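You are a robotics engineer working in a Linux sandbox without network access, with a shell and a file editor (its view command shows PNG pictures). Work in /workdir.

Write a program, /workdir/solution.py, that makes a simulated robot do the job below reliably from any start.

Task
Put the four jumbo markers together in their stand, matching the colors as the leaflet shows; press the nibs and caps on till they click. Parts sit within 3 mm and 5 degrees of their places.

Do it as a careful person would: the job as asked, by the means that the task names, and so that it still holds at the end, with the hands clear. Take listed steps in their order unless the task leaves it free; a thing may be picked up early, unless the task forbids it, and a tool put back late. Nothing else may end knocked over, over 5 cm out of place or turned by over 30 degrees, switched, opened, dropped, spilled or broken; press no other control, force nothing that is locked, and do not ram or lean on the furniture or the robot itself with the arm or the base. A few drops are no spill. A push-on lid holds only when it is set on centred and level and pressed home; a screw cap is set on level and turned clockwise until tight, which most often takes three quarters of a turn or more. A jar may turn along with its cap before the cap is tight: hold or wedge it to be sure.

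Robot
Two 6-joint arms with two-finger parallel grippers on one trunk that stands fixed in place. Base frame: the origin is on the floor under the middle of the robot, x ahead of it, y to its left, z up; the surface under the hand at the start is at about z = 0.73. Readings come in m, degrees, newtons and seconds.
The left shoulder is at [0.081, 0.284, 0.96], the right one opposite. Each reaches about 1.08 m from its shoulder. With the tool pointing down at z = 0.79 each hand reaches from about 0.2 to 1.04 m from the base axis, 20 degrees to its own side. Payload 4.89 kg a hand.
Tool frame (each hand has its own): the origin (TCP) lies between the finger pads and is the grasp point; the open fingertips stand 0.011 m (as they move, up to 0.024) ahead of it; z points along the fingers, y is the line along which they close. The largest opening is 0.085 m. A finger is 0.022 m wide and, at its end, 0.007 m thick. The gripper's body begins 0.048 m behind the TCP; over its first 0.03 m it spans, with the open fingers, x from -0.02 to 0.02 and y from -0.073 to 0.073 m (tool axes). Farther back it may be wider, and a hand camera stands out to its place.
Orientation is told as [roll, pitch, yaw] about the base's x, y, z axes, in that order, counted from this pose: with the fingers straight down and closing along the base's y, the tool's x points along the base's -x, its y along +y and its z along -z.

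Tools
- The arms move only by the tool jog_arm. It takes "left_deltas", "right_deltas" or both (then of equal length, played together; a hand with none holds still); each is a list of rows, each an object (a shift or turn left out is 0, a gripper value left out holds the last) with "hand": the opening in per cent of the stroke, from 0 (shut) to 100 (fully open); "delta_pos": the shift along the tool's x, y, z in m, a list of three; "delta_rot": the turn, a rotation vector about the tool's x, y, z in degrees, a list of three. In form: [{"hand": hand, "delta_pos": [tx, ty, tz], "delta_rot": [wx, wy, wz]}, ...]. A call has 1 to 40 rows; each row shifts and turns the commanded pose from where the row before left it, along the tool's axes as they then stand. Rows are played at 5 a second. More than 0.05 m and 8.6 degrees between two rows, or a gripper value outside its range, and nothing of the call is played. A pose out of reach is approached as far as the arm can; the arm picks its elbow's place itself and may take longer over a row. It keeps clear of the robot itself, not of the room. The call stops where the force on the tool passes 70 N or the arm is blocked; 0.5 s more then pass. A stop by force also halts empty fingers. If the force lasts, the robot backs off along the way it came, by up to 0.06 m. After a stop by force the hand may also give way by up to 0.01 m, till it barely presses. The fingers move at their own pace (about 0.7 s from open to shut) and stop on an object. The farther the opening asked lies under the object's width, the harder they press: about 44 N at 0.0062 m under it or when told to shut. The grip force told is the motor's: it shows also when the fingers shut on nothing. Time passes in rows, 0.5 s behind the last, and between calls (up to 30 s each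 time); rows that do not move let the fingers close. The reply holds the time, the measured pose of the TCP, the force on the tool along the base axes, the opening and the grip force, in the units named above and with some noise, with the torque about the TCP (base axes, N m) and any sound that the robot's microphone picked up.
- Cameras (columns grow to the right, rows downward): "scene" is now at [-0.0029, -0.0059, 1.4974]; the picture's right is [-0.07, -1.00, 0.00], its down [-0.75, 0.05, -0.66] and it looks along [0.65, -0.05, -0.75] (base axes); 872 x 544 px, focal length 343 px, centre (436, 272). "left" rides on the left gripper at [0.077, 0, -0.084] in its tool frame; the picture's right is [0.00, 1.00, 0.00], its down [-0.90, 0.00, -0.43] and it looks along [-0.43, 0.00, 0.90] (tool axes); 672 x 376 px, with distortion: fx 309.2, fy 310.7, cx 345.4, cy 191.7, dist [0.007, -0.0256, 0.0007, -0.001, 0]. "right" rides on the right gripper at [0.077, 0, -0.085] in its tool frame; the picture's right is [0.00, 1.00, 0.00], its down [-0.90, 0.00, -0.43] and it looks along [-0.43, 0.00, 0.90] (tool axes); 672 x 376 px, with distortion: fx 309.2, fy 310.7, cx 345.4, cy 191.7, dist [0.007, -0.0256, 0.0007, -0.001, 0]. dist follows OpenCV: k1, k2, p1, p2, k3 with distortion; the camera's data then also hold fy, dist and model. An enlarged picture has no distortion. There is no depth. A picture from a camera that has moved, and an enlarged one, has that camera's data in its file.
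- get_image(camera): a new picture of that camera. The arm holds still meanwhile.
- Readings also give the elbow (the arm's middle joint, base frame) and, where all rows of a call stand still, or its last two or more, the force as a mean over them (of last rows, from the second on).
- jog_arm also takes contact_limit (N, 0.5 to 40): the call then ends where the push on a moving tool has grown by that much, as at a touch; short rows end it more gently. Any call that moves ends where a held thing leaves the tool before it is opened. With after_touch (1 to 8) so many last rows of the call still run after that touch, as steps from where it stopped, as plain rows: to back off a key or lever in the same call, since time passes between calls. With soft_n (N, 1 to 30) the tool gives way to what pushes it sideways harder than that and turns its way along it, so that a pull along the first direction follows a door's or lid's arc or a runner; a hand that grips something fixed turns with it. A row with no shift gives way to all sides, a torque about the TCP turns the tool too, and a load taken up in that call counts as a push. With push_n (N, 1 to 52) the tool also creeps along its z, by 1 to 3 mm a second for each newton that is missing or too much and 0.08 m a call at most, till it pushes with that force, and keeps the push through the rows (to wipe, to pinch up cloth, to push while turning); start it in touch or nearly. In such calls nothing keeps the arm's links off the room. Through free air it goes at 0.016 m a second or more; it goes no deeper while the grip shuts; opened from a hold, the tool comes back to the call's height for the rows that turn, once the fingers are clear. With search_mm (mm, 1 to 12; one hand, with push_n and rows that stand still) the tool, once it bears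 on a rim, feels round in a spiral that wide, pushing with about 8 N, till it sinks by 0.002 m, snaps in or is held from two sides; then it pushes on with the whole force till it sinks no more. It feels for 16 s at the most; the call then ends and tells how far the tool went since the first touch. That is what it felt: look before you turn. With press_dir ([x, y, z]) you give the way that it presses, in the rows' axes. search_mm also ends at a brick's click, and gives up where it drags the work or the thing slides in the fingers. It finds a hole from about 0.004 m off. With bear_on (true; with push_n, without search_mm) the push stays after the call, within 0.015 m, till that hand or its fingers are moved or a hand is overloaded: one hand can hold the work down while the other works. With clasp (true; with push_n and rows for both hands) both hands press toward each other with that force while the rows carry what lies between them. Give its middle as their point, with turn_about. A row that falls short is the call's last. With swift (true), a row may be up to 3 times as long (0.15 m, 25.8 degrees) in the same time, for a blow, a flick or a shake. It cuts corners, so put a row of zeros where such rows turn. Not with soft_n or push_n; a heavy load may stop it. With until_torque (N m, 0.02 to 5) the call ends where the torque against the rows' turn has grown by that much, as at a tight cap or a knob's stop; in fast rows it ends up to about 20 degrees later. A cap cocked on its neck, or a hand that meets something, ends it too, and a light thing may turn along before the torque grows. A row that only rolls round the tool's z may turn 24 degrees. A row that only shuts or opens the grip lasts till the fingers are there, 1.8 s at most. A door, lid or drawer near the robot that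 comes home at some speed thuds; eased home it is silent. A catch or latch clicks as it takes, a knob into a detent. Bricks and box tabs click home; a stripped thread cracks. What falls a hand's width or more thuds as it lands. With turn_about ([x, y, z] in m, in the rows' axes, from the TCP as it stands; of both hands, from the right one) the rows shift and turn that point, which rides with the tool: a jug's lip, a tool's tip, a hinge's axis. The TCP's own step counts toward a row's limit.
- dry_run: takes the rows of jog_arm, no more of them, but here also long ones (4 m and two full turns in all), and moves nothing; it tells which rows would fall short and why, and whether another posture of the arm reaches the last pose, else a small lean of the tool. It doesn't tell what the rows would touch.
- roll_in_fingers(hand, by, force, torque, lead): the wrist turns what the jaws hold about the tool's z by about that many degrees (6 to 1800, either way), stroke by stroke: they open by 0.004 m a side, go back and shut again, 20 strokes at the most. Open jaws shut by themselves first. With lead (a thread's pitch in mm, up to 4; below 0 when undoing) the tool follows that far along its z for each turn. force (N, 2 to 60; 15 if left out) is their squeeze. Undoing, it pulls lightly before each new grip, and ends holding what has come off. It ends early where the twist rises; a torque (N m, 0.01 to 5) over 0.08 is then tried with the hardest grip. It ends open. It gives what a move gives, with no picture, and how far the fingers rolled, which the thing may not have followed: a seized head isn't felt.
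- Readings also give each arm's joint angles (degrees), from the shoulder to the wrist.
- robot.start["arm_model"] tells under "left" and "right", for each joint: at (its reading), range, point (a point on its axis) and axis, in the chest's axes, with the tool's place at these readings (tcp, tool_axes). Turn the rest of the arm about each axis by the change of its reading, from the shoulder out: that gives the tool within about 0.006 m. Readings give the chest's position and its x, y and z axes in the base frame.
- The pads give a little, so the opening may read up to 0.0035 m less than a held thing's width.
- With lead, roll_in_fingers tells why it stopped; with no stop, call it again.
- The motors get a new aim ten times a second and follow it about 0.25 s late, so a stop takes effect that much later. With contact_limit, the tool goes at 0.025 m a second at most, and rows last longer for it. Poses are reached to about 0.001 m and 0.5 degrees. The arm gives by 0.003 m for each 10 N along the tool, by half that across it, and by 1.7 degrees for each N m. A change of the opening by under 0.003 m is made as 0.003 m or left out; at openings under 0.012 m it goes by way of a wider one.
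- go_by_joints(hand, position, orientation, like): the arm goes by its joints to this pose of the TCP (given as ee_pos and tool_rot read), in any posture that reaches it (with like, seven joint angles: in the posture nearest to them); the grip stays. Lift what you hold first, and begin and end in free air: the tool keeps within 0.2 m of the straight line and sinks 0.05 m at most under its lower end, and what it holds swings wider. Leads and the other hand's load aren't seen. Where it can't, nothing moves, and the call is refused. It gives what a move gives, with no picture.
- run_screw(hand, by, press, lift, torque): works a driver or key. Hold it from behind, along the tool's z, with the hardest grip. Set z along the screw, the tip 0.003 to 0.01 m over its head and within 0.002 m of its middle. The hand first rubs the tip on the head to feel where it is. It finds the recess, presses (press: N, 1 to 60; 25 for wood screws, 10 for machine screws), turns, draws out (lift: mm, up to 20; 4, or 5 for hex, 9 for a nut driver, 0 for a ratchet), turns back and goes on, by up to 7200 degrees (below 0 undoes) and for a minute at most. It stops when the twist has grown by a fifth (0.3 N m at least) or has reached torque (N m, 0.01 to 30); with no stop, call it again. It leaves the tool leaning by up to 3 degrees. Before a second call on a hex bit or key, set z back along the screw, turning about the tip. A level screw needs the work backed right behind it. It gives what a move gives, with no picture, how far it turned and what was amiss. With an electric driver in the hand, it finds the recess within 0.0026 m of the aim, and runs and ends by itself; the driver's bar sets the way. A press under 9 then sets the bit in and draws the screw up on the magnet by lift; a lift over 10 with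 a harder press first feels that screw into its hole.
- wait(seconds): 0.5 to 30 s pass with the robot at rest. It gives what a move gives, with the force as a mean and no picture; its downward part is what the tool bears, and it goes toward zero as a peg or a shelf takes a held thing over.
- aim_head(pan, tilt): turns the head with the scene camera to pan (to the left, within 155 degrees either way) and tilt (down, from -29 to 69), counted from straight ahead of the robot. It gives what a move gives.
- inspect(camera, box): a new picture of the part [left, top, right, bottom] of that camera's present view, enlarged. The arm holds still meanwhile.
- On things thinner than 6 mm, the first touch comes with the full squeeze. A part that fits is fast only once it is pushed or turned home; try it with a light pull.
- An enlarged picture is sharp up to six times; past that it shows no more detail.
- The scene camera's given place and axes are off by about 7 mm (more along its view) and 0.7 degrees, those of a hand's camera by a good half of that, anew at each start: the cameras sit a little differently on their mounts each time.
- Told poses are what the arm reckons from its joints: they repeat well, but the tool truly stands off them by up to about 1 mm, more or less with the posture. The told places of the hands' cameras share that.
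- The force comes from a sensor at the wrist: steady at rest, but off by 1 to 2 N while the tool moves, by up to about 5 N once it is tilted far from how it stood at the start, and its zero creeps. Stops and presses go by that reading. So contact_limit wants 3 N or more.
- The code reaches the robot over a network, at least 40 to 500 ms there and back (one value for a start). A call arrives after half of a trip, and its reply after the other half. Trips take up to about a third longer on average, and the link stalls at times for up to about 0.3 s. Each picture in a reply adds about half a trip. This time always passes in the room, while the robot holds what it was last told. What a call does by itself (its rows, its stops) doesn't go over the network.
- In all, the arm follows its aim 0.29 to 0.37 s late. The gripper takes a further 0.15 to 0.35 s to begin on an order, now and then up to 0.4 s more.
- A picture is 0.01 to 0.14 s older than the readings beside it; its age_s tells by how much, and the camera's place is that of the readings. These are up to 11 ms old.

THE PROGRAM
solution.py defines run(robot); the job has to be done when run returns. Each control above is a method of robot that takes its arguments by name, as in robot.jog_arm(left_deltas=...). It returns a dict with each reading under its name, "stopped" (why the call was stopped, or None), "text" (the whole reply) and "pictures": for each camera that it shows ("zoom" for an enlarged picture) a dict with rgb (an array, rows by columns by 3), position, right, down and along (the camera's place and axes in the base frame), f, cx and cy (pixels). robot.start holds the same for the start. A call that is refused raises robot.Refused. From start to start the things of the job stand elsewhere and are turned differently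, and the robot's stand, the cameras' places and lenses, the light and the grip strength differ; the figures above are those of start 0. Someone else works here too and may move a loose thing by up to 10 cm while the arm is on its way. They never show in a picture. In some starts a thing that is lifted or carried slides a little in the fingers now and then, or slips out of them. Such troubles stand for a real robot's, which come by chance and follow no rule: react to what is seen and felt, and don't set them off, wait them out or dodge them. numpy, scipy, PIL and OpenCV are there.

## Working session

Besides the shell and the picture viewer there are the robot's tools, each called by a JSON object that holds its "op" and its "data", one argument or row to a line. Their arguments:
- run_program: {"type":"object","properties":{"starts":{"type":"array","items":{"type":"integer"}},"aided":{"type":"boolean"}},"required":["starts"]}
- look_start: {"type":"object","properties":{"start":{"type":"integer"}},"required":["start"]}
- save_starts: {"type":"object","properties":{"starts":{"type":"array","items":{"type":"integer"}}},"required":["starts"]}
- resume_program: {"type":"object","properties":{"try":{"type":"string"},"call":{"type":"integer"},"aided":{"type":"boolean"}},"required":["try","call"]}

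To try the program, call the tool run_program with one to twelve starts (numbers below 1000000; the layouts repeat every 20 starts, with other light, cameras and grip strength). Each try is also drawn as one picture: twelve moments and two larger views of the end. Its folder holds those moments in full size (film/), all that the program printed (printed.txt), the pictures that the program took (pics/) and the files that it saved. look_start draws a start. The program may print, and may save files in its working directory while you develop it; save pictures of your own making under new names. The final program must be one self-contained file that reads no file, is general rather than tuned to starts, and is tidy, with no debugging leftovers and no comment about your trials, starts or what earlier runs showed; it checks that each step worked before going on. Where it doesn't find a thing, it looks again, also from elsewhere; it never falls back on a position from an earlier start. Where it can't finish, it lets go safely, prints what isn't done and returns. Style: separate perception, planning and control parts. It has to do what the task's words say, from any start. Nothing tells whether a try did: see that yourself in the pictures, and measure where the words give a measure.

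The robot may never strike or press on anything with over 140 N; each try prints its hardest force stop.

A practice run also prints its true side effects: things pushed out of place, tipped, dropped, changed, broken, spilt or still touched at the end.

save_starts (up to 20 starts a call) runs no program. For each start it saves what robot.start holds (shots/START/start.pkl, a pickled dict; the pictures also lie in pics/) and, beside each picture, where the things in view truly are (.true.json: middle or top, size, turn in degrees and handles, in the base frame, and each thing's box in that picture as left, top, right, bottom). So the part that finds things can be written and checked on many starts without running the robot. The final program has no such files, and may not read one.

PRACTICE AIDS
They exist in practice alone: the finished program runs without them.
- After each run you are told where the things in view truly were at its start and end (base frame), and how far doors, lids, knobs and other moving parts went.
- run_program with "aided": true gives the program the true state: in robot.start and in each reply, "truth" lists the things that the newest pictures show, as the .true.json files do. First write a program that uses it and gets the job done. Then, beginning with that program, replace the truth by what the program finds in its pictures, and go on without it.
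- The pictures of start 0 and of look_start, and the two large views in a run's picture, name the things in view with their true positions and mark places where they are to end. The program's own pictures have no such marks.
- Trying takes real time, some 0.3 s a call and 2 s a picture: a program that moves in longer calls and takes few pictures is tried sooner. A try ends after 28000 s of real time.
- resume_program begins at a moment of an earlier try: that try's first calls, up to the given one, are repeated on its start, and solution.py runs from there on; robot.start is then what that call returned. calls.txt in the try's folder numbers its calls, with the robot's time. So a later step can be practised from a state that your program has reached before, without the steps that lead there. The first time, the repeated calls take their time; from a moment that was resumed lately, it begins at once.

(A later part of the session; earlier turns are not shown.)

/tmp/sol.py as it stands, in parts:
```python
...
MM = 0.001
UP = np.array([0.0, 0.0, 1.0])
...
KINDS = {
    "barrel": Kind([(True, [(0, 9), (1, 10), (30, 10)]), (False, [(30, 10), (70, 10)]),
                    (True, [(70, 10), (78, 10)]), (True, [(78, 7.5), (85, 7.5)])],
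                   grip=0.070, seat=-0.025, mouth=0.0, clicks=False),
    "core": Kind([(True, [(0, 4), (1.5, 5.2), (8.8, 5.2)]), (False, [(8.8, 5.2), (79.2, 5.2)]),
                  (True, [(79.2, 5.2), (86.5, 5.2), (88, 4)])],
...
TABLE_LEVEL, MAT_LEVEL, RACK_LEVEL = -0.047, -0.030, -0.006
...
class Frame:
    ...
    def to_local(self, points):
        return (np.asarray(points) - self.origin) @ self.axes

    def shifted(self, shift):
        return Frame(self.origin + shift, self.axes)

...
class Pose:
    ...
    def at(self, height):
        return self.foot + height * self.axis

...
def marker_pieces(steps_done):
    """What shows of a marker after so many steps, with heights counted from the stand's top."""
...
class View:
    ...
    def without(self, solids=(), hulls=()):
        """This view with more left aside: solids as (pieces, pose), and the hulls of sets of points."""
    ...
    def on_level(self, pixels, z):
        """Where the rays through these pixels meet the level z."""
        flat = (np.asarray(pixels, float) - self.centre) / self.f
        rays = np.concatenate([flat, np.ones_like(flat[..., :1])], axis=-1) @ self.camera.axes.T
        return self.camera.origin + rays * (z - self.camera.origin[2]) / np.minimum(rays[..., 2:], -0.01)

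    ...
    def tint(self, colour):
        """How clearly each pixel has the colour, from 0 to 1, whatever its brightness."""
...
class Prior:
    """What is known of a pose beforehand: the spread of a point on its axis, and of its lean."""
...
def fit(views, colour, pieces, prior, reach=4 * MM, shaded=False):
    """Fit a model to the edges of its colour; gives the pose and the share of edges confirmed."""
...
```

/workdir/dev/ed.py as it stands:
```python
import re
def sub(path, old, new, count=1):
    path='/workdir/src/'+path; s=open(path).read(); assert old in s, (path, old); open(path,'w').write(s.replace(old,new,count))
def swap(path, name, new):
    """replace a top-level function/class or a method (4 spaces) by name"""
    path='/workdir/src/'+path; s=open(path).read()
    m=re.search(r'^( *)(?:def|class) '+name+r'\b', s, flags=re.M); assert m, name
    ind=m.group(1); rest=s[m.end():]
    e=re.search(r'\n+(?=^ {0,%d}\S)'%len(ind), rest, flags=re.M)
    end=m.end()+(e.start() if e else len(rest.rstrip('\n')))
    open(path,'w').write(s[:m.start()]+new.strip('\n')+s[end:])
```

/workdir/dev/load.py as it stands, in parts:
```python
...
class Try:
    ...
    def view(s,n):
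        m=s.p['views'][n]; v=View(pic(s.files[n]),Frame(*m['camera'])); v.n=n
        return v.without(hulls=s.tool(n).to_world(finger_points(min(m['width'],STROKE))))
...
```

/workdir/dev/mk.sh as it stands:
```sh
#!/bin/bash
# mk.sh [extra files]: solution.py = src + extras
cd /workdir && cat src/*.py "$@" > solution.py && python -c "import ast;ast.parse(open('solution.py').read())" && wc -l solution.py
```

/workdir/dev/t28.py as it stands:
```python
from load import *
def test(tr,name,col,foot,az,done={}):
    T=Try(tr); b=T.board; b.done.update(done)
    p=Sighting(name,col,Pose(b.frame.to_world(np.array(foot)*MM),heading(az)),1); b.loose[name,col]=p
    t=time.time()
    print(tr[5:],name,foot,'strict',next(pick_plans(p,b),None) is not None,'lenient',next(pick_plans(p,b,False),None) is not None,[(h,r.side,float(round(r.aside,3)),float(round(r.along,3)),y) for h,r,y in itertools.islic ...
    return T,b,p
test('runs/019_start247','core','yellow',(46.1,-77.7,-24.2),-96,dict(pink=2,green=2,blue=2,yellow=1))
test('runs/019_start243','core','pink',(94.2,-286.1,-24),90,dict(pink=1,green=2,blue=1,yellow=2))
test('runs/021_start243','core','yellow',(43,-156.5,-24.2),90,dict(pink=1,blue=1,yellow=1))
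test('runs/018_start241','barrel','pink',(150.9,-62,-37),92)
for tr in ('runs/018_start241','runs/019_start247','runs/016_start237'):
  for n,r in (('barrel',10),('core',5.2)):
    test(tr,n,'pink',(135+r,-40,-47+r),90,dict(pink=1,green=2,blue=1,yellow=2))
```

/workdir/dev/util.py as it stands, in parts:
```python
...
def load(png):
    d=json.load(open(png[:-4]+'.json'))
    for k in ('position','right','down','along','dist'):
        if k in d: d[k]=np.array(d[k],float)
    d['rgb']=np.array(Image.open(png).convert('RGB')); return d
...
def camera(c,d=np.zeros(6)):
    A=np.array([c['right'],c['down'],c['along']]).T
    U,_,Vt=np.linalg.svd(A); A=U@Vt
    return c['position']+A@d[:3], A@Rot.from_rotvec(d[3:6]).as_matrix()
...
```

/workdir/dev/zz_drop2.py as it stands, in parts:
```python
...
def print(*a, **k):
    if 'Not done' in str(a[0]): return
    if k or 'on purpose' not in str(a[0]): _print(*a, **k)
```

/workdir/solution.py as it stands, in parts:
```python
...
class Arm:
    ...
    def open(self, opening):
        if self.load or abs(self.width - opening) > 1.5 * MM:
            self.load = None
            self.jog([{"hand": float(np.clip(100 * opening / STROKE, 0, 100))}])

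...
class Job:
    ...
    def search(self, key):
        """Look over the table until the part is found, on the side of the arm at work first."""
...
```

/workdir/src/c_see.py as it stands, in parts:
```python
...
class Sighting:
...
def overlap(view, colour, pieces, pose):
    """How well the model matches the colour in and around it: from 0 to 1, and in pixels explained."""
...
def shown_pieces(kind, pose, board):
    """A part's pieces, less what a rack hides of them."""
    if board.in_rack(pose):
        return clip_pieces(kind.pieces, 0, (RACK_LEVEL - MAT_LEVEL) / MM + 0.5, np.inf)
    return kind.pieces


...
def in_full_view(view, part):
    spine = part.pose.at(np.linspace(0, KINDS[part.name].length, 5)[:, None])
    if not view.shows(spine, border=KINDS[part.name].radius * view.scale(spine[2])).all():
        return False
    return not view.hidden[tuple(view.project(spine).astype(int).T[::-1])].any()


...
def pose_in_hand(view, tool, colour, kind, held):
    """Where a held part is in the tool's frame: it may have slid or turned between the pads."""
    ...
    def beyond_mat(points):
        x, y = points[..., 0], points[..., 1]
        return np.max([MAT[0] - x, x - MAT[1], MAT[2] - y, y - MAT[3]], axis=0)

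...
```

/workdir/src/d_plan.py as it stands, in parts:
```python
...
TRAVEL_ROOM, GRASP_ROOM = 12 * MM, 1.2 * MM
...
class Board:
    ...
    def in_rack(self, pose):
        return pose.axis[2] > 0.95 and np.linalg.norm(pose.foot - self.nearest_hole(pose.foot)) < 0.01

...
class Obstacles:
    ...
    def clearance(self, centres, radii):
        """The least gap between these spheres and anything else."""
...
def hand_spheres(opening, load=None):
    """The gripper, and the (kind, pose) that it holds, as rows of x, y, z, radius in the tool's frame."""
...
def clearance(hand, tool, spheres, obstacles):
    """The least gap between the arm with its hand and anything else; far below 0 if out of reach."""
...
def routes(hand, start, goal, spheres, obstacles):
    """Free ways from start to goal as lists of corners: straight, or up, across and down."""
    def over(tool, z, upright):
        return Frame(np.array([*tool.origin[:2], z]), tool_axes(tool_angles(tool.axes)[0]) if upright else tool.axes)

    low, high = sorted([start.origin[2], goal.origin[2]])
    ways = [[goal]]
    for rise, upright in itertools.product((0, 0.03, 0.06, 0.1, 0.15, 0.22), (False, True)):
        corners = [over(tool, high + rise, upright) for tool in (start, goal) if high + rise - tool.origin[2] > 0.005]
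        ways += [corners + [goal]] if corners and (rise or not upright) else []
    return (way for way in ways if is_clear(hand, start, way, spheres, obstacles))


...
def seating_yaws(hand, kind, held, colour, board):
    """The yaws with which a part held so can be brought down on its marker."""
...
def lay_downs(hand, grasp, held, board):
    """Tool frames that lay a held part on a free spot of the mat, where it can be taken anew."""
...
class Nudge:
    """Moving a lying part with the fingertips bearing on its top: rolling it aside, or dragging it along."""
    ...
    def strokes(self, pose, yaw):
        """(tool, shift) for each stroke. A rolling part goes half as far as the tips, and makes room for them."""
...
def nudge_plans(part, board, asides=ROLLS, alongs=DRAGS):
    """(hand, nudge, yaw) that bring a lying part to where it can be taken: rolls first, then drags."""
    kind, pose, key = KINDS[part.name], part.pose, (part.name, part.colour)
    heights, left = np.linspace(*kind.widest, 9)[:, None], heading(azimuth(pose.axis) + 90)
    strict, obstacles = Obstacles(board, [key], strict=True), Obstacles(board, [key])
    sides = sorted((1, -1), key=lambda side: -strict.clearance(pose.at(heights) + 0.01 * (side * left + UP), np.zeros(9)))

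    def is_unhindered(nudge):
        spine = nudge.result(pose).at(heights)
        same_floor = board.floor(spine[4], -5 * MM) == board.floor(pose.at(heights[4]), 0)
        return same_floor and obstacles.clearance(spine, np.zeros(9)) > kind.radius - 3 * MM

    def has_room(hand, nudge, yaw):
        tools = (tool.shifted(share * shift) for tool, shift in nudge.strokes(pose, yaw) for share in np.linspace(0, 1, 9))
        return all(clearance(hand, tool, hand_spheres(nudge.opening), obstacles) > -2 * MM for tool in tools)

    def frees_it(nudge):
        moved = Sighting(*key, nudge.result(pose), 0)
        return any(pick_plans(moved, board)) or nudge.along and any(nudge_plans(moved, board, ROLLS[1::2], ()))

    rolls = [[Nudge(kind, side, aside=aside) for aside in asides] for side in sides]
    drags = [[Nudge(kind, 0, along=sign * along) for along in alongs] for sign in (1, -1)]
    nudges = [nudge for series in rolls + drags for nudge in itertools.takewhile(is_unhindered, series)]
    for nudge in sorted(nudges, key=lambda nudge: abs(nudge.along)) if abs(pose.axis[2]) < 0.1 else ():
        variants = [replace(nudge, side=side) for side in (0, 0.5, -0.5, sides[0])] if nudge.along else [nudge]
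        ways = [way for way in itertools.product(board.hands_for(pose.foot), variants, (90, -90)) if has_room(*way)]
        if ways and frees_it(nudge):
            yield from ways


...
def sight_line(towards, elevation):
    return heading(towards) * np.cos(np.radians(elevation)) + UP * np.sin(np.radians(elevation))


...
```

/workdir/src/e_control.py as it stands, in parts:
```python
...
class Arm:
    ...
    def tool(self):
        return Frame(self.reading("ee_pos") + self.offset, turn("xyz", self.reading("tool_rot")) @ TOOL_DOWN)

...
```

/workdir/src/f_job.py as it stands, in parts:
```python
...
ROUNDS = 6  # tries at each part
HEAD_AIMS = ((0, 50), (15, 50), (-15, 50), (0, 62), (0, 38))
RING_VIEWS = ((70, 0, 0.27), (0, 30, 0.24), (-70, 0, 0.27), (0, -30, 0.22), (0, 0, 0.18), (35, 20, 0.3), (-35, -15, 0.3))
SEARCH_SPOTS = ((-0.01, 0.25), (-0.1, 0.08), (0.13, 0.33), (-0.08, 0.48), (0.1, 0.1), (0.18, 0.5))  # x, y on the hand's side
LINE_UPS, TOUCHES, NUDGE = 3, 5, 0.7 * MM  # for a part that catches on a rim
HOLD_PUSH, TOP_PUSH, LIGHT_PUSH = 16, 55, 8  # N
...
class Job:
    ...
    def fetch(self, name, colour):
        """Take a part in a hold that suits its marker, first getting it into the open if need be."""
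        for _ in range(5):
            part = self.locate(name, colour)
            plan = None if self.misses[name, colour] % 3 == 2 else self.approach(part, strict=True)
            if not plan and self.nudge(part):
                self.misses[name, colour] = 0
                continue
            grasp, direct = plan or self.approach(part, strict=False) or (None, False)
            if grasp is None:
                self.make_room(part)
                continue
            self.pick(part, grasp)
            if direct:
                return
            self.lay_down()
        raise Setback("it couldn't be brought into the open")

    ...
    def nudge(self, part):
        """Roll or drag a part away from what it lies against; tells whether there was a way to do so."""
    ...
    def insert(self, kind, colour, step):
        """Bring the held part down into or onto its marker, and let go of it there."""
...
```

View /tmp/m.png

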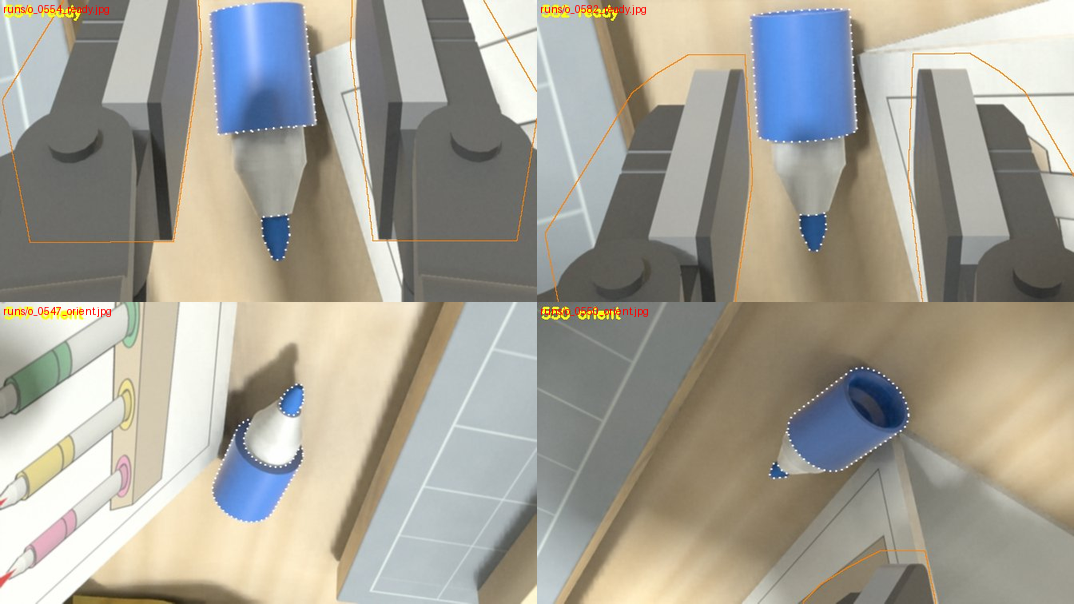

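```bash
cd /workdir; cat > /tmp/e.py <<'EOF'
import sys; sys.path.insert(0,'/workdir/dev')
from ed import *
sub('f_job.py','self.misses[name, colour] % 3 == 2 else','self.misses[name, colour] % 2 else')
EOF
python /tmp/e.py; dev/mk.sh; cat > dev/lint.py <<'EOF'
import ast,re,collections
s=open('/workdir/solution.py').read(); t=ast.parse(s)
uses=collections.Counter()
for n in ast.walk(t):
    if isinstance(n,ast.Name) and isinstance(n.ctx,ast.Load): uses[n.id]+=1
    if isinstance(n,ast.Attribute) and isinstance(n.ctx,ast.Load): uses[n.attr]+=1
for n in ast.walk(t):
    if isinstance(n,(ast.FunctionDef,ast.ClassDef)) and not uses[n.name] and not n.name.startswith('__'): print('unused def',n.name)
    if isinstance(n,ast.Attribute) and isinstance(n.ctx,ast.Store) and not uses[n.attr]: print('unused attr',n.attr)
    if isinstance(n,(ast.Import,ast.ImportFrom)):
        for a in n.names:
            if not uses[a.asname or a.name]: print('unused import',a.name)
    if isinstance(n,ast.FunctionDef):
        st={x.id for x in ast.walk(n) if isinstance(x,ast.Name) and isinstance(x.ctx,ast.Store)}|{a.arg for a in n.args.args}
        ld={x.id for x in ast.walk(n) if isinstance(x,ast.Name) and isinstance(x.ctx,ast.Load)}
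        u=st-ld-{'_','self'}
        if u: print('unused local',n.name,u)
for n in t.body:
    if isinstance(n,ast.Assign):
        for x in ast.walk(n.targets[0]):
            if isinstance(x,ast.Name) and not uses[x.id]: print('unused const',x.id)
L=[(i+1,len(l)) for i,l in enumerate(s.split('\n')) if len(l)>120]; print(len(L),'long')
for i,_ in L: print(i,s.split('\n')[i-1].strip())
EOF
python dev/lint.py
```

```text
1754 solution.py
unused local routes {'low'}
16 long
523 matches = [overlap(view, colour, shown_pieces(kind, pose, board), pose)[0] + board.in_rack(pose) / 4 for pose in poses]
541 mask = cv2.morphologyEx(((view.tint(colour) > least) & ~view.hidden).astype(np.uint8), cv2.MORPH_OPEN, np.ones((3, 3)))
645 marker, _ = fit([view.without(above) for view in views], colour, lower, Prior(expected, (1.5, 1.5, 0.7), (1.5,) * 3))
666 beyond = np.minimum(beyond_mat(grid), beyond_mat(stand.to_local(view.on_level(pixels, stand.origin[2] + MAT_LEVEL))))
748 return [(marker_pieces(self.done[colour]), pose) for colour, pose in self.markers.items() if colour not in without]
832 spheres += [(0.083, 0, -0.096, 0.024), (0.055, 0, -0.115, 0.022), (-0.04, 0, -0.097, 0.032), (-0.04, 0, -0.123, 0.032)]
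1020 onward = seating_yaws(hand, kind, held, part.colour, board) if direct else lay_downs(hand, grasp, held, board)
1060 sides = sorted((1, -1), key=lambda side: -strict.clearance(pose.at(heights) + 0.01 * (side * left + UP), np.zeros(9)))
1068 tools = (tool.shifted(share * shift) for tool, shift in nudge.strokes(pose, yaw) for share in np.linspace(0, 1, 9))
1116 effort = abs(angles[0] - yaw) + 0.5 * abs(angles[0]) + abs(angles[1]) + 60 * (1 + way @ camera.axes[:, 2])
1253 early = opening is not None and clearance(self.hand, self.tool, hand_spheres(opening), obstacles) > TRAVEL_ROOM / 2
1342 RING_VIEWS = ((70, 0, 0.27), (0, 30, 0.24), (-70, 0, 0.27), (0, -30, 0.22), (0, 0, 0.18), (35, 20, 0.3), (-35, -15, 0.3))
1343 SEARCH_SPOTS = ((-0.01, 0.25), (-0.1, 0.08), (0.13, 0.33), (-0.08, 0.48), (0.1, 0.1), (0.18, 0.5))  # x, y on the hand's side
1449 cut_off = [(KINDS[part.name].pieces, part.pose) for part in board.loose.values() if not in_full_view(view, part)]
1656 load.held, share = pose_in_hand(high.without([(marker_pieces(step), marker)]), arm.tool, colour, kind, load.held)
1710 ways = [sight_line(board.yaw + 180 + side * aside, elevation) for elevation in (38, 48) for aside in (32, 20, 8)]
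```

```bash
cd /workdir; cat > /tmp/e.py <<'EOF'
import sys; sys.path.insert(0,'/workdir/dev')
from ed import *
sub('c_see.py','''    matches = [overlap(view, colour, shown_pieces(kind, pose, board), pose)[0] + board.in_rack(pose) / 4 for pose in poses]
''','''    matches = [overlap(view, colour, shown_pieces(kind, pose, board), pose)[0] + board.in_rack(pose) / 4
               for pose in poses]
''')
sub('c_see.py','''        mask = cv2.morphologyEx(((view.tint(colour) > least) & ~view.hidden).astype(np.uint8), cv2.MORPH_OPEN, np.ones((3, 3)))
        _, _, stats, middles = cv2.connectedComponentsWithStats(cv2.morphologyEx(mask, cv2.MORPH_CLOSE, glint))
''','''        mask = ((view.tint(colour) > least) & ~view.hidden).astype(np.uint8)
        mask = cv2.morphologyEx(cv2.morphologyEx(mask, cv2.MORPH_OPEN, np.ones((3, 3))), cv2.MORPH_CLOSE, glint)
        _, _, stats, middles = cv2.connectedComponentsWithStats(mask)
''')
sub('c_see.py','''    marker, _ = fit([view.without(above) for view in views], colour, lower, Prior(expected, (1.5, 1.5, 0.7), (1.5,) * 3))
''','''    prior = Prior(expected, (1.5, 1.5, 0.7), (1.5,) * 3)
    marker, _ = fit([view.without(above) for view in views], colour, lower, prior)
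''')
sub('c_see.py','''    beyond = np.minimum(beyond_mat(grid), beyond_mat(stand.to_local(view.on_level(pixels, stand.origin[2] + MAT_LEVEL))))
''','''    raised = stand.to_local(view.on_level(pixels, stand.origin[2] + MAT_LEVEL))
    beyond = np.minimum(beyond_mat(grid), beyond_mat(raised))
''')
sub('d_plan.py','''for colour, pose in self.markers.items() if colour not in without]''','''for colour, pose in self.markers.items()
                if colour not in without]''')
sub('d_plan.py','''    spheres += [(0.083, 0, -0.096, 0.024), (0.055, 0, -0.115, 0.022), (-0.04, 0, -0.097, 0.032), (-0.04, 0, -0.123, 0.032)]
''','''    spheres += [(0.083, 0, -0.096, 0.024), (0.055, 0, -0.115, 0.022)]  # the camera and its bracket
    spheres += [(-0.04, 0, z, 0.032) for z in (-0.097, -0.123)]
''')
sub('d_plan.py','''                onward = seating_yaws(hand, kind, held, part.colour, board) if direct else lay_downs(hand, grasp, held, board)
''','''                onward = (seating_yaws(hand, kind, held, part.colour, board) if direct
                          else lay_downs(hand, grasp, held, board))
''')
sub('d_plan.py','''    sides = sorted((1, -1), key=lambda side: -strict.clearance(pose.at(heights) + 0.01 * (side * left + UP), np.zeros(9)))

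''','''
    def openness(side):
        return strict.clearance(pose.at(heights) + 0.01 * (side * left + UP), np.zeros(9))

''')
sub('d_plan.py','''    rolls = [[Nudge(kind, side, aside=aside)''','''    sides = sorted((1, -1), key=lambda side: -openness(side))
    rolls = [[Nudge(kind, side, aside=aside)''')
sub('d_plan.py','''        tools = (tool.shifted(share * shift) for tool, shift in nudge.strokes(pose, yaw) for share in np.linspace(0, 1, 9))
''','''        tools = (tool.shifted(share * shift) for tool, shift in nudge.strokes(pose, yaw)
                 for share in np.linspace(0, 1, 9))
''')
sub('d_plan.py','''                effort = abs(angles[0] - yaw) + 0.5 * abs(angles[0]) + abs(angles[1]) + 60 * (1 + way @ camera.axes[:, 2])
''','''                squint = 1 + way @ camera.axes[:, 2]
                effort = abs(angles[0] - yaw) + 0.5 * abs(angles[0]) + abs(angles[1]) + 60 * squint
''')
sub('d_plan.py','''    low, high = sorted([start.origin[2], goal.origin[2]])
    ways = [[goal]]
''','''    high, ways = max(start.origin[2], goal.origin[2]), [[goal]]
''')
sub('e_control.py','''        early = opening is not None and clearance(self.hand, self.tool, hand_spheres(opening), obstacles) > TRAVEL_ROOM / 2
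''','''        early = opening is not None and clearance(self.hand, self.tool, hand_spheres(opening), obstacles) > 6 * MM
''')
sub('f_job.py','''HEAD_AIMS = ((0, 50), (15, 50), (-15, 50), (0, 62), (0, 38))
RING_VIEWS = ((70, 0, 0.27), (0, 30, 0.24), (-70, 0, 0.27), (0, -30, 0.22), (0, 0, 0.18), (35, 20, 0.3), (-35, -15, 0.3))
SEARCH_SPOTS = ((-0.01, 0.25), (-0.1, 0.08), (0.13, 0.33), (-0.08, 0.48), (0.1, 0.1), (0.18, 0.5))  # x, y on the hand's side
''','''HEAD_AIMS = ((0, 50), (15, 50), (-15, 50), (0, 62), (0, 38))  # pan, tilt
RING_VIEWS = ((70, 0, 0.27), (0, 30, 0.24), (-70, 0, 0.27), (0, -30, 0.22), (0, 0, 0.18),
              (35, 20, 0.3), (-35, -15, 0.3))  # the tool's yaw and tilt, and the camera's distance
SEARCH_SPOTS = ((-0.01, 0.25), (-0.1, 0.08), (0.13, 0.33), (-0.08, 0.48),
                (0.1, 0.1), (0.18, 0.5))  # from the stand: ahead, and toward the hand's own side
''')
sub('f_job.py','''        cut_off = [(KINDS[part.name].pieces, part.pose) for part in board.loose.values() if not in_full_view(view, part)]
''','''        cut_off = [(KINDS[part.name].pieces, part.pose) for part in board.loose.values()
                   if not in_full_view(view, part)]
''')
sub('f_job.py','''        load.held, share = pose_in_hand(high.without([(marker_pieces(step), marker)]), arm.tool, colour, kind, load.held)
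''','''        unmarked = high.without([(marker_pieces(step), marker)])
        load.held, share = pose_in_hand(unmarked, arm.tool, colour, kind, load.held)
''')
sub('f_job.py','''            ways = [sight_line(board.yaw + 180 + side * aside, elevation) for elevation in (38, 48) for aside in (32, 20, 8)]
''','''            ways = [sight_line(board.yaw + 180 + side * aside, elevation)
                    for elevation in (38, 48) for aside in (32, 20, 8)]
''')
EOF
python /tmp/e.py; dev/mk.sh; python dev/lint.py; python dev/t28.py | head -3; cp -r src src_024; dev/mk.sh dev/z_debug.py
```

```text
1770 solution.py
0 long
019_start247 core (46.1, -77.7, -24.2) strict False lenient False [('right', 0, 0.0, -0.025, 90)] 1.2
019_start243 core (94.2, -286.1, -24) strict False lenient False [('right', -1, 0.02, 0.0, -90)] 1.3
021_start243 core (43, -156.5, -24.2) strict False lenient False [('right', 0.5, 0.0, 0.025, 90)] 1.4
1876 solution.py
```

{"op": "run_program", "data": {
  "starts": [327,332],
  "aided": true
}}

```text
start 327: the program ran to its end; ended at 1238 s after 829 calls; force stops 0; side effects: none; picture: runs/024_start327/film.png
truly, at the start (base frame, m): pink jumbo barrel middle [0.685, 0.328, 0.789], turned -90.0 degrees; pink ink core middle [0.685, -0.274, 0.791], turned -90.0 degrees; yellow jumbo barrel middle [0.685, 0.216, 0.789], turned -90.0 degrees; yellow ink core middle [0.685, -0.106, 0.791], turned -90.0 degrees; green jumbo barrel middle [0.685, 0.384, 0.789], turned -90.0 degrees; green ink core middle [0.685, -0.218, 0.791], turned -90.0 degrees; blue jumbo barrel middle [0.685, 0.272, 0.789], turned -90.0 degrees; blue ink core middle [0.685, -0.162, 0.791], turned -90.0 degrees; pink jumbo nib middle [0.644,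 0.377, 0.757], turned 88.0 degrees; pink jumbo cap middle [0.514, 0.179, 0.757], turned 159.0 degrees; yellow jumbo nib middle [0.469, 0.352, 0.757], turned 7.0 degrees; yellow jumbo cap middle [0.494, -0.269, 0.757], turned -56.0 degrees; green jumbo nib middle [0.538, 0.463, 0.74], turned 119.0 degrees; green jumbo cap middle [0.622, -0.235, 0.757], turned 72.0 degrees; blue jumbo nib middle [0.533, 0.286, 0.757], turned 40.0 degrees; blue jumbo cap middle [0.701, -0.371, 0.74], turned 113.0 degrees
truly, at the end (base frame, m): pink jumbo barrel middle [0.614, 0.138, 0.794], turned -90.0 degrees; yellow jumbo barrel middle [0.615, 0.083, 0.794], turned -88.0 degrees; green jumbo barrel middle [0.615, 0.026, 0.794], turned -90.0 degrees; blue jumbo barrel middle [0.615, -0.03, 0.794], turned -90.0 degrees; pink jumbo nib middle [0.614, 0.138, 0.854], turned -171.0 degrees; pink jumbo cap middle [0.614, 0.138, 0.871], turned -168.0 degrees; yellow jumbo nib middle [0.615, 0.083, 0.854], turned 171.0 degrees; yellow jumbo cap middle [0.615, 0.083, 0.871], turned 171.0 degrees; green jumbo nib middle [0.615, 0.026, 0.854], turned -180.0 degrees; green jumbo cap middle [0.615, 0.026, 0.871], turned -167.0 degrees; blue jumbo nib middle [0.615, -0.03, 0.854], turned -169.0 degrees; blue jumbo cap middle [0.615, -0.03, 0.871], turned -179.0 degrees
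All four markers are put together.

start 332: the program ran to its end; ended at 1499 s after 985 calls; force stops 0; side effects: none; picture: runs/024_start332/film.png
truly, at the start (base frame, m): pink jumbo barrel middle [0.535, 0.228, 0.789], turned -90.0 degrees; pink ink core middle [0.535, -0.374, 0.791], turned -90.0 degrees; yellow jumbo barrel middle [0.535, 0.116, 0.789], turned -90.0 degrees; yellow ink core middle [0.535, -0.206, 0.791], turned -90.0 degrees; green jumbo barrel middle [0.535, 0.284, 0.789], turned -90.0 degrees; green ink core middle [0.535, -0.318, 0.791], turned -90.0 degrees; blue jumbo barrel middle [0.535, 0.172, 0.789], turned -90.0 degrees; blue ink core middle [0.535, -0.262, 0.791], turned -90.0 degrees; pink jumbo nib middle [0.375, 0.321, 0.757], turned -24.0 degrees; pink jumbo cap middle [0.351, -0.021, 0.757], turned 109.0 degrees; yellow jumbo nib middle [0.358, -0.202, 0.757], turned -142.0 degrees; yellow jumbo cap middle [0.446, -0.344, 0.757], turned 27.0 degrees; green jumbo nib middle [0.49, 0.317, 0.757], turned -44.0 degrees; green jumbo cap middle [0.582, -0.344, 0.757], turned 59.0 degrees; blue jumbo nib middle [0.634, 0.257, 0.74], turned -11.0 degrees; blue jumbo cap middle [0.537, -0.441, 0.74], turned 132.0 degrees
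truly, at the end (base frame, m): pink jumbo barrel middle [0.465, 0.039, 0.794], turned -91.0 degrees; yellow jumbo barrel middle [0.466, -0.017, 0.794], turned -90.0 degrees; green jumbo barrel middle [0.466, -0.073, 0.794], turned -89.0 degrees; blue jumbo barrel middle [0.466, -0.129, 0.794], turned -90.0 degrees; pink jumbo nib middle [0.465, 0.039, 0.854], turned 171.0 degrees; pink jumbo cap middle [0.465, 0.039, 0.871], turned -170.0 degrees; yellow jumbo nib middle [0.466, -0.017, 0.854], turned 172.0 degrees; yellow jumbo cap middle [0.466, -0.017, 0.871], turned -168.0 degrees; green jumbo nib middle [0.466, -0.073, 0.854], turned 170.0 degrees; green jumbo cap middle [0.466, -0.073, 0.871], turned -164.0 degrees; blue jumbo nib middle [0.466, -0.129, 0.854], turned 98.0 degrees; blue jumbo cap middle [0.466, -0.129, 0.871], turned -166.0 degrees
blue nib: the fingers met something on the way down
All four markers are put together.
```

```bash
cd /workdir; for d in runs/023_* runs/024_*; do python - "$d" <<'EOF'
import sys,re
d=sys.argv[1]; cur=None; snaps={}; fmax=0; top=0; rims=0; other=set()
for l in open(d+'/log.txt'):
    m=re.search(r'== (\w+) (\w+)',l)
    if m: cur=(m[1],m[2])
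    if 'heard' in l:
        h=re.search(r"heard: *([^']*)",l)[1]
        if 'snap' in h: snaps[cur]=snaps.get(cur,0)+1
        else: other.add(h[:20])
    m=re.search(r'F \[([^\]]*)\]',l)
    if m: fmax=max(fmax,sum(float(x)**2 for x in m[1].split())**.5)
    top+='top press' in l; rims+=' rim ' in l
print(d[5:],'clicked',sum(k[1] in('nib','cap') for k in snaps),'extra',{k:v for k,v in snaps.items() if v>1 or k[1] not in('nib','cap')},'Fmax %.0f'%fmax,'top',top,'rims',rims,other)
EOF
done; dev/mk.sh; grep -n "truth\|open(\"\|pickle\|_log\|TODO" solution.py
```

```text
023_start321 clicked 8 extra {} Fmax 30 top 8 rims 0 set()
023_start323 clicked 8 extra {} Fmax 25 top 6 rims 0 set()
023_start324 clicked 8 extra {} Fmax 26 top 4 rims 0 set()
023_start327 clicked 7 extra {} Fmax 23 top 5 rims 0 set()
023_start330 clicked 8 extra {} Fmax 29 top 6 rims 0 set()
023_start331 clicked 8 extra {} Fmax 25 top 5 rims 0 {'thud'}
023_start332 clicked 8 extra {} Fmax 26 top 5 rims 0 set()
023_start333 clicked 8 extra {} Fmax 28 top 4 rims 1 {'thud'}
023_start337 clicked 8 extra {} Fmax 26 top 4 rims 0 {'thud'}
023_start339 clicked 8 extra {} Fmax 25 top 4 rims 0 set()
024_start327 clicked 8 extra {} Fmax 23 top 5 rims 0 set()
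024_start332 clicked 8 extra {} Fmax 26 top 6 rims 0 set()
1770 solution.py
```

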